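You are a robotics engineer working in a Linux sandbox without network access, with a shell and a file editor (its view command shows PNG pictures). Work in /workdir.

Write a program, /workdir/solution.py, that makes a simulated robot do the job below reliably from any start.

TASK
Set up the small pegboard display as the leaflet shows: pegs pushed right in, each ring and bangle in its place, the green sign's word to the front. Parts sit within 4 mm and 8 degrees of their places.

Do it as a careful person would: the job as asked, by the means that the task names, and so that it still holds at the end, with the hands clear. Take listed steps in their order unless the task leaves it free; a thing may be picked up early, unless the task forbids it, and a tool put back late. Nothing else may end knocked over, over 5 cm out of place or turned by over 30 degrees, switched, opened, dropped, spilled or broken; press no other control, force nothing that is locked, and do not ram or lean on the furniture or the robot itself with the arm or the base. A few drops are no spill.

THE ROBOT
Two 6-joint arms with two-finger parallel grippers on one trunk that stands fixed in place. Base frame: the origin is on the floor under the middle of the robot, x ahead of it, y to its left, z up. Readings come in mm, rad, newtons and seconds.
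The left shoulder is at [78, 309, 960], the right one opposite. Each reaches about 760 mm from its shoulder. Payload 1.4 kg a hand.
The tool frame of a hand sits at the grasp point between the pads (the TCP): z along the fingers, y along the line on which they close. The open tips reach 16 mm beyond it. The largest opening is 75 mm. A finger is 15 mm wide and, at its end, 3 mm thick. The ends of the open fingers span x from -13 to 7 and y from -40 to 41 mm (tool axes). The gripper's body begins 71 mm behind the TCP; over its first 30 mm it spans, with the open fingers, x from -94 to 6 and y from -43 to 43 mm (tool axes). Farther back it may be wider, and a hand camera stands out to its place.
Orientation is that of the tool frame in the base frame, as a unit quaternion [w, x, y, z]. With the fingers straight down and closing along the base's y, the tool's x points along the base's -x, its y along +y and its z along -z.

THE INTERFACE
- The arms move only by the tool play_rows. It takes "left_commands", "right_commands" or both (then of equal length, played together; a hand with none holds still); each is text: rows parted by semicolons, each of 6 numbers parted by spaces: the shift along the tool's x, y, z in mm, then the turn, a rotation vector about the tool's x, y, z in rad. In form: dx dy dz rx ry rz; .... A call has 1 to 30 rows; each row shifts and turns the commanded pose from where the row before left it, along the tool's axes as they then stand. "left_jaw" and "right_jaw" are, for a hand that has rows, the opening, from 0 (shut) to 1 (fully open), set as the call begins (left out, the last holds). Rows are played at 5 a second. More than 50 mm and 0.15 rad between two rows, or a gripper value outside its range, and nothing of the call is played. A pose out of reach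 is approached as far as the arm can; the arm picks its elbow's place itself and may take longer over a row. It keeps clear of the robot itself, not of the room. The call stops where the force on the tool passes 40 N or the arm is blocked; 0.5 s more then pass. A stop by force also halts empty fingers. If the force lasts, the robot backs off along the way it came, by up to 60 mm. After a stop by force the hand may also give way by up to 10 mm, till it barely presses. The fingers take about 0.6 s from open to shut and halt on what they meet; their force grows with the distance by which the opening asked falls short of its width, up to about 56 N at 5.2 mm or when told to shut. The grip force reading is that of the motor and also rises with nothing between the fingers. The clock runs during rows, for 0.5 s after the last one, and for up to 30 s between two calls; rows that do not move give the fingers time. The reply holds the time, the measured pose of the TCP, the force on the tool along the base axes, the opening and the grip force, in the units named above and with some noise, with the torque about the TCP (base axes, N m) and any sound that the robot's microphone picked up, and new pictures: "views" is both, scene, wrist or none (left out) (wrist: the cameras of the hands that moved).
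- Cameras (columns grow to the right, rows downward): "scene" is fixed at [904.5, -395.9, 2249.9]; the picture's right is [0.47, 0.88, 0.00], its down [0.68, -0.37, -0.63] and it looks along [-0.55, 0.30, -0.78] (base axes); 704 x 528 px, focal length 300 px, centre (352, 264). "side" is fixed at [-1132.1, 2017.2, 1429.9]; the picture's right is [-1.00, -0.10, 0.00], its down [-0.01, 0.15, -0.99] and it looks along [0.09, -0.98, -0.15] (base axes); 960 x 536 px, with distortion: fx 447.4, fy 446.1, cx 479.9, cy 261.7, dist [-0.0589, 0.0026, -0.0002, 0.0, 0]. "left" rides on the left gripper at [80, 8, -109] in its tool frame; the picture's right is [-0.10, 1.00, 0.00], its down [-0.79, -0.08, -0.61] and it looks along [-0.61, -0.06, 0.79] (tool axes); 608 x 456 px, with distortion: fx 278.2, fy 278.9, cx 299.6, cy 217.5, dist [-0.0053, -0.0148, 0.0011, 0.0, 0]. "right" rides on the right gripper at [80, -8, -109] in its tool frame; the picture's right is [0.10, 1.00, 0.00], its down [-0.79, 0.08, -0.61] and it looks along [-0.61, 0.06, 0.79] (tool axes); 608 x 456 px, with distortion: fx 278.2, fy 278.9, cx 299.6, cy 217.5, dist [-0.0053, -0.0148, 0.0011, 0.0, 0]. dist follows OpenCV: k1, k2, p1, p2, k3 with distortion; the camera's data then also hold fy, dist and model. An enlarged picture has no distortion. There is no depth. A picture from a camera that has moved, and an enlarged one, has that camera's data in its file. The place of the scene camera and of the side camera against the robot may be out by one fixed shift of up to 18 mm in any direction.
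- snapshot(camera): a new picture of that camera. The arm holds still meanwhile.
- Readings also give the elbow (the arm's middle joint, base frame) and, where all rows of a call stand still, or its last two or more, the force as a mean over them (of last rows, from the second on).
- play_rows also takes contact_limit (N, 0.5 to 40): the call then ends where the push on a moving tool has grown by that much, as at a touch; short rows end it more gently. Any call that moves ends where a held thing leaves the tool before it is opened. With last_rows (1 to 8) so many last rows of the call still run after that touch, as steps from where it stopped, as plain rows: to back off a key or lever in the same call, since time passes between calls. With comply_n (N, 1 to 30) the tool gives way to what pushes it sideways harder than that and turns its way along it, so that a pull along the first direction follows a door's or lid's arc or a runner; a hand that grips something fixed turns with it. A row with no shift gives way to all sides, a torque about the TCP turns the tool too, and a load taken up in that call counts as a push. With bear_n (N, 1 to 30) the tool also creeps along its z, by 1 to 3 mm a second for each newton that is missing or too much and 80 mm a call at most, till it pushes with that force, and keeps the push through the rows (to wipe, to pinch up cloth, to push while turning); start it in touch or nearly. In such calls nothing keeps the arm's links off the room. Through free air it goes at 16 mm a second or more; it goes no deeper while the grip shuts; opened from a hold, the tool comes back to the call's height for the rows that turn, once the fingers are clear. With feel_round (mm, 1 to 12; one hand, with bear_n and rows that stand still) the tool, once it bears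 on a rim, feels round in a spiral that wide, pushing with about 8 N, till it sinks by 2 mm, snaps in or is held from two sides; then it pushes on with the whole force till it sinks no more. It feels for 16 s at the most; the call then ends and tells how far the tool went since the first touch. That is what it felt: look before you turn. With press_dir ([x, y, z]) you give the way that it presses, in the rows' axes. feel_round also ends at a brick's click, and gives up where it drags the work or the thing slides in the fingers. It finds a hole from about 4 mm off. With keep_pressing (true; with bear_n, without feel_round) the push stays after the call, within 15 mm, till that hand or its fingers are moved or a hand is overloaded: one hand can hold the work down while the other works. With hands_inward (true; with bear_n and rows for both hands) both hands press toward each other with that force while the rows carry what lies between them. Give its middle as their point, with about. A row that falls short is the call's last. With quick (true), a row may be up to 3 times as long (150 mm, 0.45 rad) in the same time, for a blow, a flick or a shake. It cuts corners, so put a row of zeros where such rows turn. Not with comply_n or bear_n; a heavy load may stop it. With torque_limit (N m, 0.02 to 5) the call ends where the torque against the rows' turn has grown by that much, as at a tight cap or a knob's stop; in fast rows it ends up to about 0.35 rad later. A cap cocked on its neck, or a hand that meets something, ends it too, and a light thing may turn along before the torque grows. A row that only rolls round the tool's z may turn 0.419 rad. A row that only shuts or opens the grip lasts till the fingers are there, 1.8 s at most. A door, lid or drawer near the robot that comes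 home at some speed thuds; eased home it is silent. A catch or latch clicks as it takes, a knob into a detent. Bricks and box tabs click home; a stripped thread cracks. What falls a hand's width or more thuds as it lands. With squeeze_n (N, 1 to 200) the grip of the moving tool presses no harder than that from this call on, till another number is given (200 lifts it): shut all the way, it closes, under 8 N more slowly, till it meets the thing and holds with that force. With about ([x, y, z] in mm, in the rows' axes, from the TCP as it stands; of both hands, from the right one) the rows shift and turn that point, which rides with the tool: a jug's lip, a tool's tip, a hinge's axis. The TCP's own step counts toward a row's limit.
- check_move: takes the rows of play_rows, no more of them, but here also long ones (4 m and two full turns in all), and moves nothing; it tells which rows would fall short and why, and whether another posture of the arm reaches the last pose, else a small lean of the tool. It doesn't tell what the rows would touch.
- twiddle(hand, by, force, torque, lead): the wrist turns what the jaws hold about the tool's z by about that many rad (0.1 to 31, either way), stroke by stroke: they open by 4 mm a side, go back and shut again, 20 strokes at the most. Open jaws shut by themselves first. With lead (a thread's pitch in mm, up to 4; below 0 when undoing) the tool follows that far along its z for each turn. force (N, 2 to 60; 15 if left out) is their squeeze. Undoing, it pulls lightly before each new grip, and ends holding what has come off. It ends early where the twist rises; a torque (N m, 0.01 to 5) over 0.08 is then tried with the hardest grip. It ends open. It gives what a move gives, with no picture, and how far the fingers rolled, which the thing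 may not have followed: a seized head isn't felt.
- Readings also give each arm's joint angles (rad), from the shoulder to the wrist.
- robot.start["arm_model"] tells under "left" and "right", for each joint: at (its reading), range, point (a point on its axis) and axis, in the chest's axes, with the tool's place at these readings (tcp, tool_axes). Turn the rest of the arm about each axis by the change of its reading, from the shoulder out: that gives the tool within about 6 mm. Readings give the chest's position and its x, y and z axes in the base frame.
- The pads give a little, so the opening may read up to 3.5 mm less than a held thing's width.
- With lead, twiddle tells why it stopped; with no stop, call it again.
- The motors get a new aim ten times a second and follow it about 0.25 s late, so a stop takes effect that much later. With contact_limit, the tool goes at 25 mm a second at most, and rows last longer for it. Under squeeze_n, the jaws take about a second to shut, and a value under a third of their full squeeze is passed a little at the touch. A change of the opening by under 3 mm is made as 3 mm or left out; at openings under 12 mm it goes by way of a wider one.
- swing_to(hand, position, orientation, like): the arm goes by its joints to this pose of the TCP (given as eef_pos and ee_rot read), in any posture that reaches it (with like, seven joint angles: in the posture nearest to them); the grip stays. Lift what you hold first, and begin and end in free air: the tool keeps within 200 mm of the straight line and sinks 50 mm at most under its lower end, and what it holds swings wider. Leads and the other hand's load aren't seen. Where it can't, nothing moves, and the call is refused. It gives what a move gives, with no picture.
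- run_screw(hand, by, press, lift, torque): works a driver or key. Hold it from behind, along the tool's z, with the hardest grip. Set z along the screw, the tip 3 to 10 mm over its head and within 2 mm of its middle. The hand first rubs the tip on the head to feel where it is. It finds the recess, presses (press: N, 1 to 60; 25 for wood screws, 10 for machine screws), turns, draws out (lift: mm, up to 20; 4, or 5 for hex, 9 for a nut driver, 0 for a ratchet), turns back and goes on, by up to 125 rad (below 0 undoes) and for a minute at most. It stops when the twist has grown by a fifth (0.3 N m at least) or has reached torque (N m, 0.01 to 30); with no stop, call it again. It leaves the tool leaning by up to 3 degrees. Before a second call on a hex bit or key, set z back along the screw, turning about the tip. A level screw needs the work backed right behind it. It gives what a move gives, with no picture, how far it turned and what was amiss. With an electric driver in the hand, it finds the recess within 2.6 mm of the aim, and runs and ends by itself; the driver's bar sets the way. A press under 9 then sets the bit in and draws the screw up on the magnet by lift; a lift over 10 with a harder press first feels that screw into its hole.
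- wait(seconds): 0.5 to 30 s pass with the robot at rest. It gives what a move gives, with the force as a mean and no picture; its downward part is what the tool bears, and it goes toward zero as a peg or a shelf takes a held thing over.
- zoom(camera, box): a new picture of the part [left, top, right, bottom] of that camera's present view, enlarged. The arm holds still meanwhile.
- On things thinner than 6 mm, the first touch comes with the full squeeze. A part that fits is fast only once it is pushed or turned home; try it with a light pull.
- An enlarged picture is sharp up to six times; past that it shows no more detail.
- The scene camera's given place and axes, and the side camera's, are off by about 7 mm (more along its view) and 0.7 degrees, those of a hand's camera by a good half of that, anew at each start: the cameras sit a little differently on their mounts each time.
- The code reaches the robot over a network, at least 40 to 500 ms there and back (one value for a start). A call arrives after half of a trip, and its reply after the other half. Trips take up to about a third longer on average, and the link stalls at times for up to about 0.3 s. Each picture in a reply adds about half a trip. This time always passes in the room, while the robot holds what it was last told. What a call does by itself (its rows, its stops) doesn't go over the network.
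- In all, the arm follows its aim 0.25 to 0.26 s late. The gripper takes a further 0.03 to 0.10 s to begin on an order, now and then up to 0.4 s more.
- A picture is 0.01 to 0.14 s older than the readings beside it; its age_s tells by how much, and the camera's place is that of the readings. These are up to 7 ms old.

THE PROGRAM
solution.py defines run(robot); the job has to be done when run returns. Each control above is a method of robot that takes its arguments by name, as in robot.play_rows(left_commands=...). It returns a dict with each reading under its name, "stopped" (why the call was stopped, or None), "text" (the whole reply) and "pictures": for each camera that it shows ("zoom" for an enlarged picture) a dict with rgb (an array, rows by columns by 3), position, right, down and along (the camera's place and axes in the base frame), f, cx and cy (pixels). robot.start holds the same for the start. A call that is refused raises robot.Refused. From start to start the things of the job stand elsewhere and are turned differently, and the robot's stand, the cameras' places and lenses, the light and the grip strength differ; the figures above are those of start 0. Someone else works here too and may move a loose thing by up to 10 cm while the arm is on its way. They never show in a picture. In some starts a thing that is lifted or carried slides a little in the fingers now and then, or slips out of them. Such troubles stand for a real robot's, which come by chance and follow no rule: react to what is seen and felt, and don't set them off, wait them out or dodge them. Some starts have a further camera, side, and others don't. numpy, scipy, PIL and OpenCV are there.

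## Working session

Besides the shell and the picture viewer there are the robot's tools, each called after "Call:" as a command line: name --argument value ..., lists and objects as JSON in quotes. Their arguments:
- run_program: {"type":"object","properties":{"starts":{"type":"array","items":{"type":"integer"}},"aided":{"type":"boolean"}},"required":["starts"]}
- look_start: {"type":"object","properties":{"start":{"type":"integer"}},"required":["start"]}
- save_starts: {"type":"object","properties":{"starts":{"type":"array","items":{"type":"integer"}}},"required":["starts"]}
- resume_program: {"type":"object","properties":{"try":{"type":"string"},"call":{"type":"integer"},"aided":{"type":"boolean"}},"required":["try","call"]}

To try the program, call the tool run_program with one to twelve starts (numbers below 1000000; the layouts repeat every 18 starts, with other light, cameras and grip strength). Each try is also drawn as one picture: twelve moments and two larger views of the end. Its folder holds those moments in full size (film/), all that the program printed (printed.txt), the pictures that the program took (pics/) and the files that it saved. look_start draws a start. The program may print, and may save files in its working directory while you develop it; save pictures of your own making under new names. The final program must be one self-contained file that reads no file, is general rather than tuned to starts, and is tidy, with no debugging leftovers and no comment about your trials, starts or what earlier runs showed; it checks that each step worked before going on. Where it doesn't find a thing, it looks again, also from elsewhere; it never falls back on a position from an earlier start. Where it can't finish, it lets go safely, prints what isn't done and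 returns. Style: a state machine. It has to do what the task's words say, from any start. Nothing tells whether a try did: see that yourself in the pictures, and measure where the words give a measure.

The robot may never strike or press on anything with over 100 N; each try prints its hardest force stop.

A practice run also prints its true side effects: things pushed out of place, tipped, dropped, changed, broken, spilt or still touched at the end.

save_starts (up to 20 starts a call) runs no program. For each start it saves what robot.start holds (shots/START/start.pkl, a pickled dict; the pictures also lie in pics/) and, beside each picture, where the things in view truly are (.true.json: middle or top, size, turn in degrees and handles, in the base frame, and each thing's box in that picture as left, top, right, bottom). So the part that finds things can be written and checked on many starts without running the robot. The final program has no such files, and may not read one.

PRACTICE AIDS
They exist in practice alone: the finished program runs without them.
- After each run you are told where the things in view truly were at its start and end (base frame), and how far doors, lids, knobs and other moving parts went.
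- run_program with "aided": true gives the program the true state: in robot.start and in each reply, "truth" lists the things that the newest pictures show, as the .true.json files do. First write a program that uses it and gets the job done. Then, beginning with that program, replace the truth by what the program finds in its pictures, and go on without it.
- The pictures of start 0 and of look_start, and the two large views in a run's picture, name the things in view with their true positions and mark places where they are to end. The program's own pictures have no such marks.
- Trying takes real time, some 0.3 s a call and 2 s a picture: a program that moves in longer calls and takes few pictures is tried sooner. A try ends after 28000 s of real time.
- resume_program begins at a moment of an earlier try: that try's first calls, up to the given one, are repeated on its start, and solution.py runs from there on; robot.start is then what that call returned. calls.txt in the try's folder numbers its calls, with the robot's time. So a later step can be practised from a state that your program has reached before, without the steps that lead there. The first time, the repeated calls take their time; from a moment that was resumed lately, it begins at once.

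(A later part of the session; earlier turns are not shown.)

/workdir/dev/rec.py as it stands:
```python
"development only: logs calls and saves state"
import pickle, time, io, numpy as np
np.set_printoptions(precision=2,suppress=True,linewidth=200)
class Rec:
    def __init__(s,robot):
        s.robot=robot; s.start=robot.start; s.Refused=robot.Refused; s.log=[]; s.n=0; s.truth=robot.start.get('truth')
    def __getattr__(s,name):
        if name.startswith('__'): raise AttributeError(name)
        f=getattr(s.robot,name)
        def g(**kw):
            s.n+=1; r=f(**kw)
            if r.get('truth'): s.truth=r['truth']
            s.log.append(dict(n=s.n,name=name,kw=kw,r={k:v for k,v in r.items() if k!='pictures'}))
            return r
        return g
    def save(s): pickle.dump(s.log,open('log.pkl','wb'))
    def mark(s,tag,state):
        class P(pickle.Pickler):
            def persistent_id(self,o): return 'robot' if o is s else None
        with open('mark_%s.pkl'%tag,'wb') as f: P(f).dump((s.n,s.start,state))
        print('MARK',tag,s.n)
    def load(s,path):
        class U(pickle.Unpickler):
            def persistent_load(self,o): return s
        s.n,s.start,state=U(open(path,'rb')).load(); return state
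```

```bash
cd /workdir; cat dev/plan.py
```

```text
from find import *
#BEGIN


# ---------------------------------------------------------------- the things on the bench

SEAT = shift(8.25, 0, 106.5)
PEG_HOLES = [(3, 0), (3, 2), (2, 4), (0, 0), (0, 2), (0, 4)]
BANGLE_HOLES = {"orange": (0, 0), "teal": (0, 2), "pink": (0, 4), "purple": (2, 4)}
LYING = turn("y", 90)
SHELF_PLACE = shift(-35.5, 45, -44)
RECESSES = [shift(0, y, 29.5) for y in (36, -36)]
RING_PLACE = shift(z=5.5)
SIGN_PLACE = shift(z=127.5)


def peg_place(hole):
    return pose(p=HOLES[hole]) @ shift(x=-30.5) @ LYING


def bangle_place(colour):
    return pose(p=HOLES[BANGLE_HOLES[colour]]) @ shift(-35.5, 0, -24) @ LYING


class Thing:
    """A part of the kit. It rides on its carrier, which is an arm or another thing, or lies on the bench."""

    def __init__(self, kind, T):
        self.kind, self.carrier, self.local = kind, None, T
        self.shape, self.colour = KINDS[kind][:2]
        self.family = "bangle" if self.shape is BANGLE else kind
        self.grip = None

    @property
    def pose(self):
        return self.local if self.carrier is None else self.carrier.pose @ self.local

    @property
    def holder(self):
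        return self.carrier if isinstance(self.carrier, Arm) else None

    def put(self, T, carrier=None):
        self.carrier, self.local = carrier, T if carrier is None else inv(carrier.pose) @ T

    def solids(self, T=None):
        T = self.pose if T is None else T
        slices = {"peg": [(0, 7.2, 39), (-35, 9, 4)], "cone": [(-16, 14, 8), (1, 11.4, 9), (17, 6, 7)]}
        if self.kind in slices:
            return [Can(T @ shift(z=z), (r, r, h)) for z, r, h in slices[self.kind]]
        return [(Can if isinstance(self.shape, Turned) else Box)(T, self.shape.half)]

    def balls(self, T=None):
        T = self.pose if T is None else T
        return Box(T, self.shape.half).balls(max(self.shape.half.min(), self.shape.half.max() / 7, 9.0))

    def likes(self):
        """Turns that leave the thing as it is."""
        if isinstance(self.shape, Turned):
            return np.array([turn("z", a) for a in range(0, 360, 15)])
        return np.array([FLAT, turn("z", 180)] if self.kind in ("board", "shelf") else [FLAT])


class Clutter:
    """Unknown things beside the mat: a flat-topped mound, steep-sided or sloping, over a mask of the bench."""
    ORIGIN = np.array([100.0, -700.0])
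    GRID = ground(100, 1100, -700, 700, 4.0, TABLE)

    def __init__(self, mask, height, slope):
        inside, outside = (cv2.distanceTransform(np.uint8(m), cv2.DIST_L2, 5) * 4 for m in (mask, ~mask))
        self.away, self.top, self.slope = np.minimum(outside, 1e3) - inside, TABLE + height, np.radians(slope)
        self.low, self.high = np.array([0, -2e3, 0]), np.array([2e3, 2e3, self.top])

    def distance(self, points):
        cell = np.clip(((points[..., :2] - self.ORIGIN) / 4).round().astype(int), 0, np.array(self.away.shape) - 1)
        side = self.away[cell[..., 0], cell[..., 1]] * np.sin(self.slope) + (points[..., 2] - TABLE) * np.cos(self.slope)
        return np.maximum(side, points[..., 2] - self.top)


class Bench:
    """What is known of the work place."""

    def __init__(self, things, views):
        self.things = things
        self.foot, self.board, self.shelf, self.sign = (self.all(k)[0] for k in ("foot", "board", "shelf", "sign"))
        B = self.board.pose
        self.rack = Box(moved(turn("z", yaw_of(B)), [*apply(B, [0, 0, -100])[:2], TABLE + 20]), (44, 63, 21))
        self.cradle = self.cradle_under([peg.pose for peg in self.all("peg")])
        mat = votes(matted, Clutter.GRID, views, self.screens()) > 0.3
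        for solid in self.solids(clutter=False):
            mat |= solid.distance(Clutter.GRID + 8 * UP) < (22 if solid.half.max() > 60 else 12)
        rest = cv2.morphologyEx(np.uint8(~mat), cv2.MORPH_OPEN, np.ones((4, 4), np.uint8)) > 0
        behind = Clutter.GRID[..., 0] > self.foot.pose[0, 3] + 70
        self.clutter = [Clutter(rest, 28, 90), Clutter(rest & behind, 230, 65)]

    @staticmethod
    def cradle_under(pegs):
        axis = unit(np.median([T[:3, 2] for T in pegs], 0) * [1, 1, 0])
        frame = turn("z", np.degrees(np.arctan2(axis[1], axis[0])))
        places = apply(inv(frame), [T[:3, 3] for T in pegs])
        middle = [np.median(places[:, 0]) - 4, (places[:, 1].min() + places[:, 1].max()) / 2, TABLE + 8]
        return Box(frame @ pose(p=middle), (22, max(np.ptp(places[:, 1]) / 2 + 24, 115), 8))

    def all(self, family):
        return [t for t in self.things if t.family == family]

    def riders(self, thing):
        """The thing with all that rides on it."""
        return [thing] + [r for t in self.things if t.carrier is thing for r in self.riders(t)]

    def solids(self, *without, clutter=True):
        """All obstacles but for some things, their riders and what the hands hold."""
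        skip = [r for t in list(without) + [t for t in self.things if t.holder] for r in self.riders(t)]
        found = [s for t in self.things if t not in skip for s in t.solids()]
        return found + [self.rack, self.cradle] + (self.clutter if clutter else [])

    def screens(self, *without, size=60):
        """The boxes of the things from some size on, which may hide something from a camera."""
        return [Box(t.pose, t.shape.half - 1) for t in self.things if t not in without and t.shape.half.max() > size]


# ---------------------------------------------------------------- ways to hold the things

FINGER = np.array([(6, -71), (6, 16), (-7, 16), (-21, -10), (-40, -34), (-63, -52)], float)


def section(pitch, depth):
    """Of a leaning finger: the height over the TCP and the extent of its cut at a depth above its lowest point."""
    x, _, z = apply(hand(0, pitch), np.insert(FINGER, 1, 0, axis=1)).T
    low = int(np.argmin(z))
    back = np.interp(z[low] + depth, z[low::-1], x[low::-1])
    front = np.interp(z[low] + depth, z[low:], x[low:])
    return z[low] + depth, max(back, x[low] - 16), front


class Grip:
    """A pose of the tool in a thing's frame, the opening to come with, the width to expect, and a cost."""

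    def __init__(self, T, opening, width, cost=0.0, picks=True, places=True):
        self.pose, self.opening, self.width, self.cost = T, opening, width, cost
        self.picks, self.places = picks, places


def pinch(point, heading, pitch, depth):
    """The tool pose whose pads are centred on a point and reach by the depth below it."""
    height, back, front = section(pitch, depth)
    return pose(p=point) @ turn("z", heading) @ shift(-(back + front) / 2, 0, -height) @ hand(0, pitch)


def slot_depth(pitch):
    """How deep a leaning finger goes into the foot's slot before it comes near the walls."""
    return max(d for d in np.arange(3, 10, 0.25) if np.ptp(section(pitch, d)[1:]) < 15.2)


GRIPS = {
    "foot": [Grip(pinch((8.25, y, 17), h, p, slot_depth(p)), 34, 19.3, 0.6 + abs(p - 30) / 60)
             for y in (-140.3, 140.3) for h in (0, 180) for p in (0, 15, 30, 45, 52)]
    + [Grip(pinch((x, y, 11), h, p, 9), width + 12, width, abs(y) / 200 + abs(p - 30) / 60)
       for x, width in ((-31.8, 61.4), (40.1, 44.8)) for y in (0, -50, 50, -95, 95) for h in (-90, 90) for p in (15, 30, 45)],
    "board": [Grip(shift(0, y, 103.5) @ hand(-90, p), 50, 18, (y / 35) ** 2 + abs(p - 45) / 40)
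              for y, p in [(y, p) for y in (0, 12, 24, 36) for p in (30, 40, 48, 55)] + [(24, 62), (36, 62), (46, 69)]],
    "sign": [Grip(pinch((0, y * np.sign(h), 10), h, p, 12), 48, 31.5, abs(y) / 60 + abs(p - 35) / 50)
             for y in (0, -22, -44) for h in (-90, 90) for p in (0, 20, 35, 45, 52)],
    "shelf": [Grip(pinch((0, y, 1), -90, p, 6.5), 64, 50, abs(y) / 100 + abs(p - 20) / 60, places=False)
              for y in (0, -45, 45) for p in (-15, 0, 20, 40)]
    + [Grip(shift(-8, 0, 0) @ hand(h, 90, r) @ shift(z=-8), 34, 17, abs(h) / 50, picks=False)
       for h in (0, -15, 15, -30, 30, -45, 45) for r in (-90, 90)]
    + [Grip(shift(-4, 63, 0) @ hand(h, 90, r) @ shift(z=-10), 34, 17, 1.0, picks=False)
       for h in (-75, -55, -35) for r in (-90, 90)],
    "peg": [Grip(inv(LYING) @ pinch((31.5, 0, 0), 0, p, 7), 22, 9.8, abs(p) / 25, places=False)
            for p in (-20, -10, 0, 10, 20, 30, 40)]
    + [Grip(shift(z=-34.5) @ turn("y", a) @ shift(z=-8), 30, 18, abs(a) / 30, picks=False) for a in (0, 20, -20, 40, -40)],
    "cone": [Grip(pinch((0, 0, 17), 0, p, 4.5), 24, 12, abs(p - 30) / 100) for p in (0, 15, 30, 45, 50, 55, 62, 70, 76, 80, 84)],
    "ring": [Grip(pinch((0, 0, 0), 0, p, 3.2), 36, 22.7, abs(p) / 40) for p in (-12, 0, 15, 30, 40, 45)],
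    "bangle": [Grip(pinch((0, y, 0), 0, p, 5), 22, 6, abs(p) / 40) for y in (-34, 34) for p in (-15, 0, 15, 30, 42)],
}
ABOVE = [(0, 0, 24), (0, 0, 58)]
BACK = [(30, 0, 0), (48, 0, 22)]


class Station:
    """Where a thing lies or is to go: its poses, and the shifts by which it leaves them, the nearest first.

    The empty hand leaves by the hovers: each goes back along the fingers, toward the robot, and up."""

    def __init__(self, poses, way, hovers=ABOVE):
        self.poses, self.way, self.hovers = np.reshape(poses, (-1, 4, 4)), np.array(way, float), hovers
        self.costs = np.zeros(len(self.poses))

    def backed(self, tool):
        """Tool poses drawn back from the thing."""
        poses = np.array([tool] * len(self.hovers))
        for T, (back, near, up) in zip(poses, self.hovers):
            T[..., :3, 3] += [-near, 0, up] - back * T[..., :3, 2]
        return poses


def lying(thing, T=None):
    """The station from which a thing is picked up."""
    T = thing.pose if T is None else T
    if thing.kind == "peg":
        return Station(moved(turn("z", np.degrees(np.arctan2(T[1, 2], T[0, 2]))) @ LYING, T[:3, 3]), [20 * UP, 55 * UP])
    if thing.kind == "board":
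        return Station(T @ thing.likes(), [42 * UP, 52 * UP], [(0, 0, 34), (0, 10, 50)])
    if thing.kind == "cone" and T[2, 3] > TABLE + 60:
        return Station(T @ thing.likes(), [7 * UP, 7 * UP - 45 * unit(T[:3, 3] * [1, 1, 0])], BACK)
    return Station(T @ thing.likes(), [20 * UP, 60 * UP])


def destination(thing, T, board):
    """The station of a thing's place T in a display whose board has the given pose."""
    front, up = -board[:3, 0], board[:3, 2]
    if thing.kind == "board":
        return Station(T, [38 * up, 50 * up + 25 * front], [(0, 0, 32), (10, 20, 42)])
    if thing.kind == "sign":
        return Station(T, [18 * up, 26 * up + 20 * front], [(0, 0, 20), (10, 6, 30)])
    poses = T @ thing.likes()
    if thing.kind == "ring":
        return Station(poses, [26 * UP, 45 * UP], [(0, 0, 24), (0, 0, 45)])
    if thing.family == "bangle":
        poses = np.vstack([poses, poses @ turn("x", 180)])
    way = {"peg": [(22, 0), (36, 14)], "shelf": [(0, 14), (14, 45)], "cone": [(0, 9), (45, 14)],
           "bangle": [(0, 15), (52, 15)]}[thing.family]
    return Station(poses, [a * front + b * up for a, b in way], BACK)


def source(bench, thing):
    """The station from which a thing is taken, and the grips for that."""
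    if thing.carrier is None or thing.kind in ("foot", "cone", "ring"):
        return lying(thing), [g for g in GRIPS[thing.family] if g.picks]
    return destination(thing, thing.pose, bench.board.pose), [g for g in GRIPS[thing.family] if g.places]


def rate(arm, grips, station, solids):
    """Cost of each grip (rows) at each pose of a station (columns); infinite where it cannot be used."""
    tools = station.poses[None] @ np.array([g.pose for g in grips])[:, None]
    costs = np.full(tools.shape[:2], np.inf)
    index = np.argwhere(arm.room(arm.solve(tools)) > 0.03)
    if not len(index):
        return costs
    tools = tools[tuple(index.T)]
    stops = [tools, *station.backed(tools)] + [pose(p=d) @ tools for d in station.way]
    q = arm.solve(np.array(stops))
    room = arm.room(q).min(0)
    good = (room > 0.02) & (np.abs(q - q[0]).max((0, 2)) < 0.75)
    for opening in {g.opening for g in grips}:
        chosen = good & (np.array([g.opening for g in grips])[index[:, 0]] == opening)
        if chosen.any():
            free = arm.clearance(q[:, chosen], solids, opening, np.zeros((0, 4)))
            tight = 2.5 / np.maximum(free[0] + 1.5, 0.1) + 4 / np.maximum(free[1:].min(0) + 1.5, 0.1)
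            cost = 0.08 / room[chosen] + tight + 0.15 * np.abs(q[0, chosen, 5])
            costs[tuple(index[chosen].T)] = np.where(free.min(0) > 0.5, cost, np.inf)
    return costs + station.costs + np.array([g.cost for g in grips])[:, None]


# ---------------------------------------------------------------- from hand to hand

def ball_gap(a, r, b, s):
    """Least distance between two sets of spheres (..., n, 3)."""
    square = (a ** 2).sum(-1)[..., None] + (b ** 2).sum(-1)[..., None, :] - 2 * a @ np.swapaxes(b, -1, -2)
    return (np.sqrt(np.maximum(square, 0)) - r[:, None] - s).min((-1, -2))


def easy_postures(arm):
    """Joint angles with much room that have the tool over the middle of the bench."""
    q = np.random.default_rng(0).uniform(LOW + 0.25, HIGH - 0.25, (600000, 6)) * [0.6, 1, 1, 1, 1, 1]
    p = forward(arm.base, q)[:, :3, 3]
    return q[np.all((p > [250, -170, 860]) & (p < [480, 170, 1080]), 1) & (arm.room(q) > 0.2)]


def meeting(giver, first, second, thing, solids):
    """The best way for the other hand to take a thing by the second grip: cost, the giver's posture, the grip's pose."""
    taker, best = giver.other, (np.inf, None, None)
    mine, theirs = hand_balls(first.opening), hand_balls(second.opening)
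    postures = giver.postures
    tools = forward(giver.base, postures)
    for like in thing.likes()[::2 if thing.kind == "peg" else 1]:
        rel = inv(first.pose) @ like @ second.pose
        near = [shift(z=d) @ rel for d in (25, 55)] + [rel @ shift(z=-d) for d in (0, 25, 55)]
        apart = min(ball_gap(mine[:, :3], mine[:, 3], apply(T, theirs[:, :3]), theirs[:, 3]) for T in near)
        if apart < 3:
            continue
        stops = np.array([tools @ rel, tools @ rel @ shift(z=-55)])
        q = taker.solve(stops)
        room = np.minimum(taker.room(q).min(0), giver.room(giver.solve(tools @ shift(z=-55))))
        cost = 0.15 / np.maximum(room, 1e-3) + 8 / apart + (tools[:, 2, 3] - 860) / 300 + np.abs(tools[:, 0, 3] - 380) / 300
        order = np.argsort(cost)[:150]
        order = order[(room[order] > 0.1) & (cost[order] < best[0])]
        if not len(order):
            continue
        load = thing.balls(inv(first.pose))
        free = np.minimum(giver.clearance(postures[order], solids, first.opening, load),
                          taker.clearance(q[:, order], solids, second.opening, load[:0]).min(0))
        a, r = arm_balls(giver.base, postures[order], mine)
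        b, s = arm_balls(taker.base, q[0, order], theirs)
        free = np.minimum(free, np.minimum(ball_gap(a[:, :10], r[:10], b, s), ball_gap(a, r, b[:, :10], s[:10])) - 15)
        if np.any(free > 22):
            k = order[np.argmax(free > 22)]
            best = (cost[k], postures[k], like @ second.pose)
    return best


# ---------------------------------------------------------------- planning a transfer

class Transfer:
    """Ways to bring a thing to a station: directly, from hand to hand, or by setting it down in between.

    The solids are those of the moment; later are those that will be there when it goes on from a rest."""

    def __init__(self, bench, arms, thing, goal, later=None):
        self.bench, self.arms, self.thing, self.goal = bench, arms, thing, goal
        self.solids = bench.solids(thing)
        self.later = self.solids if later is None else later
        self.known = {}

    def placing(self, arm, grips):
        return np.where([[g.places] for g in grips], rate(arm, grips, self.goal, self.later), np.inf)

    def handing(self, arm, grip):
        """The best handover to a grip that places the thing: cost, the giver's posture, the taker's grip."""
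        seconds = [g for g in GRIPS[self.thing.family] if not g.picks]
        if arm not in self.known:
            self.known[arm] = self.placing(arm.other, seconds).min(1) if seconds else []
        costs, best = self.known[arm], (np.inf, None, None)
        for k in np.argsort(costs):
            if costs[k] + 1.5 < best[0]:
                cost, posture, T = meeting(arm, grip, seconds[k], self.thing, self.later)
                if cost + costs[k] < best[0]:
                    best = (cost + costs[k], posture, Grip(T, seconds[k].opening, seconds[k].width))
        return best

    def onward(self, arm, grips, spent):
        """Cost of finishing from each grip without setting the thing down; hopeless ones are left out."""
        costs = self.placing(arm, grips).min(1)
        for k in np.argsort(spent):
            if np.isinf(costs[k]) and spent[k] + 3 < np.min(spent + costs):
                costs[k] = self.handing(arm, grips[k])[0] + 1
        return costs

    def rests(self, keep_out=None):
        """A station of free places to set the thing down, each with the cost of going on from there."""
        thing, bench = self.thing, self.bench
        if thing.kind == "cone" and keep_out is None and bench.shelf.carrier is bench.board:
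            spots = [bench.shelf.pose @ shift(x, 0, 32.5) for x in (-9, -4)]
        else:
            spots = free_spots(thing, self.solids + self.later + (keep_out or []), bench.foot.pose)
        if not spots:
            raise Trouble("there is no free place for the %s" % thing.kind)
        stations = [lying(thing, T) for T in spots]
        station = Station([s.poses for s in stations], stations[0].way, stations[0].hovers)
        grips, costs = [g for g in GRIPS[thing.family] if g.picks], np.full(len(spots), np.inf)
        for arm in self.arms:
            picks = rate(arm, grips, station, self.later).reshape(len(grips), len(spots), -1).min(2)
            costs = np.minimum(costs, (picks + np.minimum(self.onward(arm, grips, picks.min(1)), 12)[:, None]).min(0))
        station.costs += np.repeat(costs, len(stations[0].poses))
        return station

    def pick(self, rests=None):
        """The best first grip: cost, arm, grip and the number of the thing's pose; toward rests if they are given."""
        (start, grips), best = source(self.bench, self.thing), (np.inf, None, None, None)
        for arm in self.arms:
            picks = rate(arm, grips, start, self.solids)
            spent = picks.min(1)
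            if np.isinf(spent.min()):
                continue
            costs = spent + (self.onward(arm, grips, spent) if rests is None else rate(arm, grips, rests, self.solids).min(1))
            k = int(np.argmin(costs))
            if costs[k] < best[0]:
                best = (costs[k], arm, grips[k], int(picks[k].argmin()))
        return best


def free_spots(thing, solids, foot):
    """Poses on the free mat, spread over the part of the bench that the arms reach."""
    way, height = KINDS[thing.kind][3][0]
    height = 9.0 if thing.kind == "peg" else height
    yaws = {"sign": (90, 65, 115, 0, 180), "shelf": (90, 45, 135, 0), "peg": (0,)}.get(thing.kind, (0,))
    grid = ground(230, 720, -460, 480, 14.0, TABLE + height).reshape(-1, 3)
    spots = []
    for yaw in yaws:
        balls = thing.balls(turn("z", yaw) @ way)
        free = least_distance(grid[:, None] + balls[:, :3], balls[:, 3], solids)
        ahead = Box(foot @ shift(x=-160), (110, 130, 100)).distance(grid) < 0
        cost = np.where(free > 9, 40 / np.maximum(free, 1) + ahead + np.linalg.norm(grid - thing.pose[:3, 3], axis=1) / 500, np.inf)
        for _ in range(40 // len(yaws)):
            k = int(np.argmin(cost))
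            if np.isinf(cost[k]):
                break
            spots.append(moved(turn("z", yaw) @ way, grid[k]))
            cost[np.linalg.norm(grid - grid[k], axis=1) < 40] = np.inf
    return spots


# ---------------------------------------------------------------- where the foot has to stand

RIM = np.array([(x, y, 0) for x in np.linspace(-62.5, 62.5, 9) for y in np.linspace(-150, 150, 21)
                if abs(x) > 62 or abs(y) > 149])


def spot_of(T):
    return np.array([T[0, 3], T[1, 3], yaw_of(T)])


def standing(spots):
    """Poses of the foot at spots (x, y, yaw in degrees)."""
    x, y, a = np.moveaxis(np.asarray(spots, float), -1, 0)
    c, s, o = np.cos(np.radians(a)), np.sin(np.radians(a)), 0 * a
    return np.stack([c, -s, o, x, s, c, o, y, o, o, o + 1, o + TABLE + 17, o, o, o, o + 1], -1).reshape(a.shape + (4, 4))


def sweep(a, b):
    """Spots on the straight way from a to b, both included."""
    return np.linspace(a, b, int(max(np.linalg.norm((b - a)[:2]) / 8, abs(b[2] - a[2]) / 3)) + 2)


def display(bench, F):
    """The things in the leaflet's order, each with its place when the foot stands at F."""
    B = F @ SEAT
    return ([(bench.board, B)] + [(peg, B @ peg_place(hole)) for peg, hole in zip(bench.all("peg"), PEG_HOLES)]
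            + [(bench.shelf, B @ SHELF_PLACE)]
            + [(cone, B @ SHELF_PLACE @ T) for cone, T in zip(bench.all("cone"), RECESSES)]
            + [(t, B @ bangle_place(t.kind)) for t in bench.all("bangle")] + [(bench.sign, B @ SIGN_PLACE)])


def board_grips(bench, arm):
    """The grips by which the board can be lifted from its rack."""
    costs = rate(arm, GRIPS["board"], lying(bench.board), []).min(1)
    return [g for g, cost in zip(GRIPS["board"], costs) if np.isfinite(cost)]


def awkwardness(bench, arms, F):
    """The highest cost of mounting any of the parts when the foot stands at F."""
    solids, worst = bench.foot.solids(F) + [bench.rack, bench.cradle] + bench.clutter, 0.0
    for thing, T in display(bench, F):
        grips = board_grips(bench, arms[0]) if thing is bench.board else [g for g in GRIPS[thing.family] if g.places]
        station = destination(thing, T, F @ SEAT)
        worst = max(worst, min(rate(arm, grips, station, solids).min() for arm in arms))
        solids += thing.solids(T)
        if np.isinf(worst):
            break
    return worst


def reach_costs(bench, arms, spots):
    """For many spots of the foot: how near board, sign and shelf are to the limits of the arms' reach."""
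    total = np.zeros(len(spots))
    for thing, T, grips, users in ((bench.sign, SEAT @ SIGN_PLACE, GRIPS["sign"], arms[:1]),
                                   (bench.board, SEAT, board_grips(bench, arms[0]), arms[:1]),
                                   (bench.shelf, SEAT @ SHELF_PLACE, [g for g in GRIPS["shelf"] if g.places], arms)):
        station, left = destination(thing, T, SEAT), np.isfinite(total)
        tools = station.poses[None] @ np.array([g.pose for g in grips])[:, None]
        stops = standing(spots[left])[:, None, None, None] @ np.array(
            [tools, station.backed(tools)[0], pose(p=station.way[-1]) @ tools])
        costs = []
        for arm in users:
            q = arm.solve(stops)
            room = slack(q - arm.offset).min(1).max(-1) - 0.04
            costs.append(np.where(room > 0, 0.12 / np.abs(room) + [g.cost for g in grips], np.inf).min(1, initial=np.inf))
        total[left] += np.min(costs, 0)
    return total


def in_the_way(bench, gaps, margin, moved_off):
    """Cost of clearing each of many ways of the foot; gaps tells their distances from a list of solids."""
    fixed = gaps([bench.rack, bench.cradle] + bench.clutter[:1] + bench.board.solids())
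    cost = np.where(fixed > margin - 4, 6 / np.maximum(fixed, 1), np.inf)
    blockers = {}
    for thing in bench.things:
        if thing.kind not in ("foot", "board") and thing not in moved_off:
            gap = gaps(thing.solids())
            blockers[thing] = gap < margin
            cost += np.where(gap < margin, {"sign": 2.5, "shelf": 2.0, "peg": 4.0}.get(thing.kind, 1.2), 0.3 * (gap < 20))
    return cost, blockers


def slide_gaps(start, goals):
    """Gives the least distances of straight slides from the start to each goal from some solids."""
    spots = start + (goals - start)[:, None] * np.linspace(0.15, 1, 7)[:, None]
    T = standing(spots)
    points = (RIM @ np.swapaxes(T[..., :3, :3], -1, -2) + T[..., None, :3, 3] - 11 * UP).reshape(len(goals), -1, 3)
    return lambda solids: least_distance(points, np.zeros(points.shape[1]), solids)


def foot_plan(bench, arms):
    """Spots through which to slide the foot, and the things that have to be moved off first."""
    here = spot_of(bench.foot.pose)
    corners, blocking = [here], []
    if abs(here[2]) > 75:
        centres = np.array([(x, y, here[2]) for x in np.arange(500, 650, 6.0) for y in here[1] + np.arange(-150, 151, 10.0)])
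        middles, slides = standing(centres)[:, None, :3, 3] - 11 * UP, slide_gaps(here, centres)
        cost, blockers = in_the_way(bench, lambda solids: np.minimum(slides(solids), np.min(
            [s.distance(middles)[:, 0] for s in solids], 0) - np.hypot(62.5, 150)), 12, [])
        cost += np.linalg.norm(centres[:, :2] - here[:2], axis=1) / 150 + np.abs(centres[:, 0] - 560) / 60
        k = int(np.argmin(cost))
        if np.isinf(cost[k]):
            raise Trouble("there is no room to turn the foot round")
        blocking = [t for t in blockers if blockers[t][k]]
        corners += [centres[k], np.r_[centres[k, :2], 20.0]]
    start = corners[-1]
    goals = np.array([(x, y, a) for x in np.arange(460, 650, 8.0) for y in start[1] + np.arange(-120, 121, 15.0)
                      for a in np.arange(-4, 37, 4.0)])
    cost = reach_costs(bench, arms, goals) + np.linalg.norm((goals - start) / [150, 150, 60], axis=1)
    goals, cost = goals[np.isfinite(cost)], cost[np.isfinite(cost)]
    extra, blockers = in_the_way(bench, slide_gaps(start, goals), 10, blocking)
    best = (np.inf, None)
    for k in np.argsort(cost + extra)[:40]:
        if cost[k] + extra[k] + 1.4 < best[0]:
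            best = min(best, (cost[k] + extra[k] + awkwardness(bench, arms, standing(goals[k])), k), key=lambda b: b[0])
    if best[1] is None:
        raise Trouble("there is no place for the foot at which the arms reach all of the display")
    return corners + [goals[best[1]]], blocking + [t for t in blockers if blockers[t][best[1]]]


def stroke(bench, arms, way):
    """The arm and grip that slide the foot farthest along a way of spots, and how many of the spots that takes."""
    solids, grips, feet = bench.solids(bench.foot), GRIPS["foot"], standing(way)
    best = (np.inf, None, None, 0)
    for arm in arms:
        starts = rate(arm, grips, Station(feet[0], [0 * UP]), solids)[:, 0]
        for grip, cost in zip(grips, starts):
            if np.isinf(cost):
                continue
            tools = feet @ grip.pose
            q = arm.solve(np.array([tools, shift(z=26) @ tools]))
            room = arm.room(q).min(0)
            good = (room > 0.04) & (arm.clearance(q, solids, grip.opening).min(0) > 4)
            good[1:] &= np.abs(np.diff(q[0], axis=0)).max(1) < 0.25
            n = int(np.argmin(np.r_[good, False]))
            if n > 1:
                cost += 0.08 / room[:n].min() + (2 + 5 * (1 - n / len(way))) * (n < len(way))
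                best = min(best, (cost, arm, grip, n), key=lambda b: b[0])
    return best[1:]
```

```bash
cd /workdir; cat dev/act.py; cat dev/dbg.py
```

```text
from plan import *
#BEGIN


# ---------------------------------------------------------------- looking

CORNERS = np.array([(x, y, z) for x in (-1, 1) for y in (-1, 1) for z in (-1, 1)], float)


class Lost(Trouble):
    """A thing is not where it was thought to be."""

    def __init__(self, thing):
        super().__init__("the %s is not where it was" % thing.kind)
        self.thing = thing


def around(thing, margin):
    return apply(thing.pose, CORNERS * (thing.shape.half + margin))


def picture(arm, points=None):
    """A picture from the hand at rest, enlarged round some points if they are given."""
    arm.rest(2)
    if points is not None:
        wide = View(arm, arm.robot.start["pictures"][arm.name])
        pixels = np.clip(wide.project(points), 0, wide.size)
        half = np.clip(np.max(np.ptp(pixels, axis=0) / wide.size), 1 / 6, 1) * wide.size / 2
        middle = np.clip((pixels.min(0) + pixels.max(0)) / 2, half, wide.size - half)
        if half[0] < 0.42 * wide.size[0]:
            box = [int(v) for v in np.r_[middle - half, middle + half]]
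            return View(arm, arm.robot.zoom(camera=arm.name, box=box)["pictures"]["zoom"])
    return View(arm, arm.robot.snapshot(camera=arm.name)["pictures"][arm.name])


def sight(bench, thing, views, reach=6.0):
    """Refits a thing where it is thought to be; tells whether the pictures bear it out."""
    T, shape, colour = thing.pose, thing.shape, thing.colour
    screens = bench.screens(thing, *bench.all("cone") * (thing.kind == "ring"), size=0)
    if thing.holder:
        found = fit(shape, colour, T, views, (2.5, 0.8, 2.5, 2, 5, 2), reach, screens, thing.holder.pose @ shift(z=8))
    elif thing.carrier is None:
        found = refine(thing.kind, T, views, screens, reach)
        if found.support < 0.88 and shape.half[1] > 60:
            slid = [refine(thing.kind, found.pose @ shift(y=y), views, screens, reach) for y in (-30, -20, -10, 10, 20, 30)]
            found = max([found] + slid, key=lambda f: f.support + 0.05 * (f is found))
    elif thing.kind == "board":
        found = fit(shape, colour, T, views, (3, 3, 1, 0.3, 1.5, 1), reach, screens, T @ shift(z=-105))
    else:
        found = fit(shape, colour, T, views, (2.5, 2.5, 2.5, 3, 3, 3), reach, screens)
    if found.support < 0.45 or found.seen < 20:
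        return False
    if thing.carrier is bench.foot:
        bench.foot.put(standing(spot_of(found.pose @ inv(SEAT))))
    thing.put(found.pose, thing.carrier)
    return True


def relocate(bench, thing, views, area):
    """Searches an area of the bench for a thing that has been moved; tells whether it was found."""
    others = [t.pose[:3, 3] for t in bench.all(thing.family) if t is not thing and t.kind == thing.kind]
    screens = bench.screens(*bench.riders(thing))
    for found in find(thing.kind, views, area, len(others) + 1, screens):
        T = found.pose
        if found.support > 0.65 and found.seen > 40 and all(np.linalg.norm(T[:3, 3] - p) > 15 for p in others):
            if thing.kind == "sign":
                T = faced(T, views, screens)
            thing.put(T)
            return True
    return False


def vantage(arm, point, direction, distance, solids, screens):
    """A posture from which the hand's camera sees a point from about a direction and a distance."""
    random = np.random.default_rng(2)
    n = 4000
    back = unit(unit(np.array(direction, float)) + random.normal(0, 0.3, (n, 3)))
    away = distance * random.uniform(0.8, 1.4, n)
    across = unit(np.cross(back, random.normal(0, 1, (n, 3))))
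    cameras = np.tile(np.eye(4), (n, 1, 1))
    cameras[:, :3] = np.stack([across, np.cross(-back, across), -back, point + away[:, None] * back], -1)
    q = arm.solve(cameras @ turn("x", -20) @ inv(arm.mount))
    cost = np.sum((back - unit(np.array(direction, float))) ** 2, 1) * 8 + np.log(away / distance) ** 2 * 6 + 0.1 * np.abs(q[:, 5])
    order = np.array([k for k in np.argsort(cost) if arm.room(q[k]) > 0.08][:300], int)
    if len(order):
        order = order[(arm.clearance(q[order], solids) > 24) & (arm.apart(q[order]) > 40)]
    for k in order:
        if not hidden(cameras[k, :3, 3], point[None], screens)[0]:
            return q[k]
    return None


# ---------------------------------------------------------------- handling

FRICTION = 0.42
WEIGHTS = {"foot": 7.5, "board": 5.7, "shelf": 0.65, "sign": 0.9, "bangle": 0.2}


def holds(arm, grip):
    return grip.width - 4.5 < arm.gap < grip.width + 3


def attach(bench, thing, T, arm, grip):
    """Notes that an arm has taken a thing which lay at T; the pads have centred it."""
    local = inv(arm.pose) @ T
    local[1, 3] -= apply(local, grip.pose[:3, 3])[1]
    thing.put(arm.pose @ local, arm)
    thing.grip = grip
    bear(bench, thing)


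def bear(bench, thing):
    """Has the arm allow for the bulk and the weight of what it holds."""
    arm = thing.holder
    arm.load = np.vstack([rider.balls(inv(arm.pose) @ rider.pose) for rider in bench.riders(thing)])
    arm.forces = {"weight": (thing.local[:3, 3], WEIGHTS.get(thing.family, 0.1) * UP)}


def unload(arm):
    arm.load, arm.forces = np.zeros((0, 4)), {}


def move(arm, goal, step=15.0, **options):
    """Moves straight to a pose; a stop on the way is a trouble."""
    if not arm.line(goal, step, **options):
        raise Trouble("the %s arm was stopped" % arm.name)


def yield_to(arm, goal, step=4.0):
    """Aims at a pose without leading the joints, so that what the hand touches can guide it."""
    if not arm.send(arm.spaced([arm.aim(arm.to_read(arm.solve(goal)))], step)):
        raise Trouble("the %s arm was stopped" % arm.name)


def close_in(arm, goal, by, tolerance=1.2):
    """Brings the fingers exactly to a pose, coming from a shift of some millimetres."""
    move(arm, moved(goal, by), 10.0)
    arm.settle(goal, (0, 0, 10), tolerance, 25.0)


def tilted(thing, place, vertex, shift_by, about_x, about_y):
    """The tool pose with the held thing near its place, tilted about one of its vertices."""
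    return place @ pose(p=np.add(vertex, shift_by)) @ turn("x", about_x) @ turn("y", about_y) @ pose(p=-vertex) @ inv(thing.local)


def seat_board(arm, board, place):
    """Puts one corner of the tilted board into the slot, against its corner, and then rights the board."""
    vertex = np.array([-9, 130, -117.5])
    tip, weight = apply(board.local, vertex), arm.forces["weight"]

    def at(x, y, depth, about_x, about_y):
        return tilted(board, place, vertex, (x, y, 28 - depth), -about_x, -about_y)

    move(arm, at(4, -5, -8, 3, 10))
    arm.settle(at(4, -5, -8, 3, 10), tip, 1.5, 100)
    move(arm, at(4, -5, 8, 3, 10), 3.0, learn=0)
    arm.forces["press"] = (tip, place[:3, :3] @ [-1.5, 1.5, -1.5])
    for step in ((8, 3, 10), (9, 3, 7), (11, 3, 4), (13, 3, 2), (14, 3, 0), (15, 2, 0), (17, 1, 0), (22, 0, 0), (30, 0, 0)):
        yield_to(arm, at(0, 0, *step))
    arm.forces = {"weight": weight}
    yield_to(arm, at(0, 0, 40, 0, 0))
    arm.forces = {"press": (np.zeros(3), -12 * UP)}
    arm.rest()


def seat_sign(arm, sign, place):
    """Hooks the back lip of the tilted sign behind the board's top and then rights the sign."""
    side = np.sign(inv(sign.local)[1, 3] - 100 * inv(sign.local)[1, 2] + 1e-6)
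    vertex = np.array([9.5, 70 * side, -22])
    tip = apply(sign.local, vertex)

    def at(x, depth, about_x, about_y):
        return tilted(sign, place, vertex, (x, 0, 12 - depth), -about_x * side, about_y)

    move(arm, at(3, -4, 2, 10))
    arm.settle(at(3, -4, 2, 10), tip, 0.8, 70)
    move(arm, at(3, 4, 2, 10), 3.0, learn=0)
    move(arm, at(-2.5, 4.5, 2, 10), 3.0, learn=0)
    for step in ((-2, 5.5, 2, 6), (-2, 6.5, 2, 2), (-2, 7, 2, 0), (-1.5, 8, 1, 0), (-1, 10, 0, 0), (-0.5, 14, 0, 0)):
        move(arm, at(*step), 3.0, learn=0)
    arm.forces = {"press": (np.zeros(3), -4 * UP)}
    arm.rest()


def give(bench, peg):
    """How far the board may lean back at the height of a peg before it stands firm."""
    return 2.0 + 0.03 * (peg.pose[2, 3] - bench.foot.pose[2, 3])


def seat_peg(bench, arm, peg, place):
    """Finds the hole with the peg's tip, as the camera tells, and pushes the peg in. place() gives its present place."""
    for _ in range(4):
        tip, axis = apply(peg.local, (0, 0, 39)), place()[:3, 2]
        goal = place() @ inv(peg.local)
        arm.settle(moved(goal, -19 * axis), tip, 0.45, 30.0, np.eye(3) - 0.6 * np.outer(axis, axis))
        move(arm, moved(goal, -6 * axis), 3.0, learn=0)
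        view = picture(arm, apply(peg.pose, CORNERS * [60, 60, 30] + [0, 0, 30]))
        sight(bench, bench.board, [view], 9.0)
        if apply(inv(place()), apply(peg.pose, (0, 0, 39)))[2] > 25:
            move(arm, moved(place() @ inv(peg.local), give(bench, peg) * axis), 4.0, learn=0)
            return
        move(arm, moved(goal, -24 * axis), 6.0)
        view = picture(arm, apply(peg.pose, CORNERS * [50, 50, 35] + [0, 0, 20]))
        sight(bench, bench.board, [view], 9.0)
        sight(bench, peg, [view])
    raise Trouble("a peg does not find its hole")


def press_peg(bench, arm, peg, place):
    """Pushes a peg right in with the tips of the shut fingers."""
    axis, R = place[:3, 2], arm.pose[:3, :3]
    touch = pose(R, apply(place, (0, 0, -39)) - 16 * R[:, 2])
    move(arm, moved(touch, -9 * axis))
    arm.grip(0, rows=4)
    arm.settle(moved(touch, -7 * axis), (0, 0, 16), 1.5, 10.0)
    move(arm, moved(touch, give(bench, peg) * axis), 3.0, learn=0)


def lower(arm, thing, place, height):
    """Sets the held thing down on its place from a small height."""
    goal = place @ inv(thing.local)
    move(arm, moved(goal, (height + 2) * UP), 10.0)
    arm.settle(moved(goal, height * UP), thing.local[:3, 3], 0.7, 30.0, np.diag([1, 1, 0.5]))
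    move(arm, moved(goal, -0.8 * UP), 3.0, learn=0)


def drag(arm, foot, grip, way):
    """Slides the pinched foot along a way of spots. The arm bears part of its weight and makes up for the friction."""
    soles, ahead, aim = CORNERS[::2] * [50, 135, 17], np.zeros(3), spot_of(foot.pose)
    local = inv(arm.pose) @ foot.pose
    lift = 3.0 if abs(grip.pose[1, 3]) > 60 else 5.0
    shares = np.maximum(WEIGHTS["foot"] - lift * (1 + soles[:, 1] * grip.pose[1, 3] / 135 ** 2), 0) / 4
    for spot in list(way[4:-2:4]) + [way[-1]] * 3:
        headings = unit(apply(standing(spot), soles) - apply(foot.pose, soles))
        arm.forces = dict(enumerate(zip(apply(local, soles), FRICTION * shares[:, None] * headings)))
        arm.forces["weight"] = (np.array([0, 0, 12.0]), lift * UP)
        path = arm.solve(standing(sweep(aim, spot + ahead)[1:]) @ inv(local))
        if arm.room(path).min() < -0.02 or not arm.follow(path, 6.0, learn=0):
            return
        aim = spot + ahead
        foot.put(standing(spot_of(arm.pose @ local)))
        lag = spot - spot_of(foot.pose)
        lag[2] = (lag[2] + 180) % 360 - 180
        if not holds(arm, grip) or np.any(np.abs(lag) > [35, 35, 14]):
            return
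        if np.all(spot == way[-1]) and np.all(np.abs(lag) < [3, 4, 1.2]):
            return
        ahead = np.clip(ahead + 0.8 * lag, [-20, -20, -10], [20, 20, 10])
"development only: logs, marks and resumes"
import sys,os,time,pickle,traceback,json,glob; sys.path.insert(0,'/workdir/tmp')
import core,see,find,plan,act,job
from job import *
from rec import Rec
G=type('G',(),dict(E=None,robot=None,job=None,t0=time.time(),pic=0,stop=None,fits=[]))
NAME={'foot':'display foot','board':'small pegboard','shelf':'ring shelf','peg':'display peg','cone':'ring cone','ring':'wide band ring','bangle':'resin bangle','sign':'header sign'}
def P(*a):
    with open('log.txt','a') as f: print('[%d]'%G.robot.n,*a,file=f)
def truth_of(thing,T=None):
    T=thing.pose if T is None else T
    c=[t for t in (G.robot.truth or []) if t['name']==NAME[thing.family] and 'centre' in t]
    if not c or G.E is None: return None
    p=apply(G.E,T[:3,3]); t=min(c,key=lambda t:np.linalg.norm(p-t['centre']))
    return t,p-t['centre']
def align(bench):
    src=[];dst=[]; G.E=np.eye(4)
    f=truth_of(bench.foot)
    if f is None: G.E=None; return
    G.E=pose(p=-f[1])
    for it in range(3):
        src=[];dst=[]
        for th in bench.things:
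            r=truth_of(th)
            if r is not None and np.linalg.norm(r[1])<(16,6,3)[it] and th.kind!='board': src.append(th.pose[:3,3]); dst.append(r[0]['centre'])
        if len(src)<3: return
        src=np.array(src);dst=np.array(dst); a=src-src.mean(0); b=dst-dst.mean(0)
        R=turn('z',np.degrees(np.arctan2((a[:,0]*b[:,1]-a[:,1]*b[:,0]).sum(),(a[:,:2]*b[:,:2]).sum())))
        G.E=pose(p=dst.mean(0)*[1,1,0])@R@pose(p=-src.mean(0)*[1,1,0])
    P('aligned',len(src),np.abs(apply(G.E,src)-dst).max(0))
_fit=see.fit
def fit_(*a,**k):
    f=_fit(*a,**k); G.fits=[(f,a)]; return f
act.fit=sys.modules['find'].fit=fit_
_sight=act.sight
def sight_(bench,thing,views,*a,**k):
    T0=thing.pose; ok=_sight(bench,thing,views,*a,**k); f,args=G.fits[-1]; r=truth_of(thing,f.pose); v=views[-1]
    fr=thing.holder.pose if thing.holder else np.eye(4)
    d=fr[:3,:3].T@(f.pose[:3,3]-T0[:3,3]); w=np.degrees(fr[:3,:3].T@log(f.pose[:3,:3]@T0[:3,:3].T))
    P('  sight',thing.kind,'held' if thing.holder else '','' if ok else 'FAILED','sup %.2f n %d'%(f.support,f.seen),'d',d.round(1),w.round(1),'' if r is None else 'err %s'%r[1].round(1))
    if not hasattr(v,'im'): v.im=v.rgb[...,::-1].copy(); v.no=G.robot.n
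    p,px,n,b=outline(thing.shape,f.pose,v,args[6] if len(args)>6 else ())
    for u in px: cv2.circle(v.im,(int(u[0]*8),int(u[1]*8)),8,(0,0,255) if thing.holder else (0,255,0),-1,cv2.LINE_AA,3)
    cv2.imwrite('s%04d.jpg'%v.no,v.im)
    return ok
act.sight=job.sight=sight_
_settle=Arm.settle
def settle_(s,*a,**k):
    n=G.robot.n; r=_settle(s,*a,**k); P('  settle %.2f in %d'%(r,G.robot.n-n)); return r
Arm.settle=settle_
_take=Arm.take
def take_(s,r):
    x=[l for l in r['text'].split('\n') if l.strip() and not l.startswith(('clock','left_','right_','chest','head','truth')) and 'joints allow' not in l]
    if r['stopped'] or x: P('  !',s.name,r['stopped'],' '.join(x)[:300])
    return _take(s,r)
Arm.take=take_
_grip=Arm.grip
def grip_(s,gap,*a,**k):
    _grip(s,gap,*a,**k)
    if gap==0: P('  grip',s.name,s.gap)
Arm.grip=grip_
def statics(j): return (j.bench.clutter+[a.postures for a in j.arms]) if j.bench else []
def mark(j,state):
    if j.bench is None: return
    st=statics(j)
    if not os.path.exists('static.pkl'): pickle.dump((st,G.robot.start),open('static.pkl','wb'))
    class Pk(pickle.Pickler):
        def persistent_id(s,o):
            if o is G.robot: return 'robot'
            for k,x in enumerate(st):
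                if o is x: return k
    for a in j.arms: a.reply=None
    os.makedirs('marks',exist_ok=True)
    f='marks/%d.pkl'%G.robot.n
    if not os.path.exists(f): Pk(open(f,'wb')).dump((j,state,G.E))
def unmark(folder,call,robot=None):
    st,start=pickle.load(open(folder+'/static.pkl','rb'))
    class U(pickle.Unpickler):
        def persistent_load(s,o): return robot if o=='robot' else st[o]
    j,state,E=U(open('%s/marks/%d.pkl'%(folder,call),'rb')).load()
    return j,state,E,start
_enter=Job.enter
def enter_(j,state):
    mark(j,state); t=time.process_time()
    if G.stop and G.stop(j,state): return None
    P(state.name,j.step.thing.kind if j.step else '','%.0fs'%(time.time()-G.t0))
    n=_enter(j,state)
    if n is State.RECOVER: P('  TROUBLE',j.trouble,[f.name for f in traceback.extract_tb(j.trouble.__traceback__)][1:]); j.trouble.__traceback__=None
    if state is State.SURVEY and j.bench: align(j.bench); P('foot',spot_of(j.bench.foot.pose))
    th=j.step.thing if j.step else None
    if state is State.PICK and th.holder: P('  by',th.holder.name,[g.pose.round(3).tolist() for g in GRIPS[th.family]].index(th.grip.pose.round(3).tolist()))
    if state is State.PLACE and j.goal.final and not th.holder: P('  misfit %.1f mm %.1f deg'%j.goal.misfit())
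    if state is State.SLIDE: P('  foot',spot_of(j.bench.foot.pose),'goal',j.course[-1])
    return n
Job.enter=enter_
def begin(robot,stop=None):
    G.robot=Rec(robot); G.stop=stop; G.job=Job(G.robot)
    try: G.job.run()
    finally: G.robot.save()
def resume(robot,folder,call,stop=None,before=None):
    G.robot=Rec(robot); G.stop=stop
    G.job,state,G.E,G.robot.start=unmark('/workdir/runs/'+folder,call,G.robot); G.robot.n=call
    if before: state=before(G.job) or state
    try: G.job.run(state)
    finally: G.robot.save()
```

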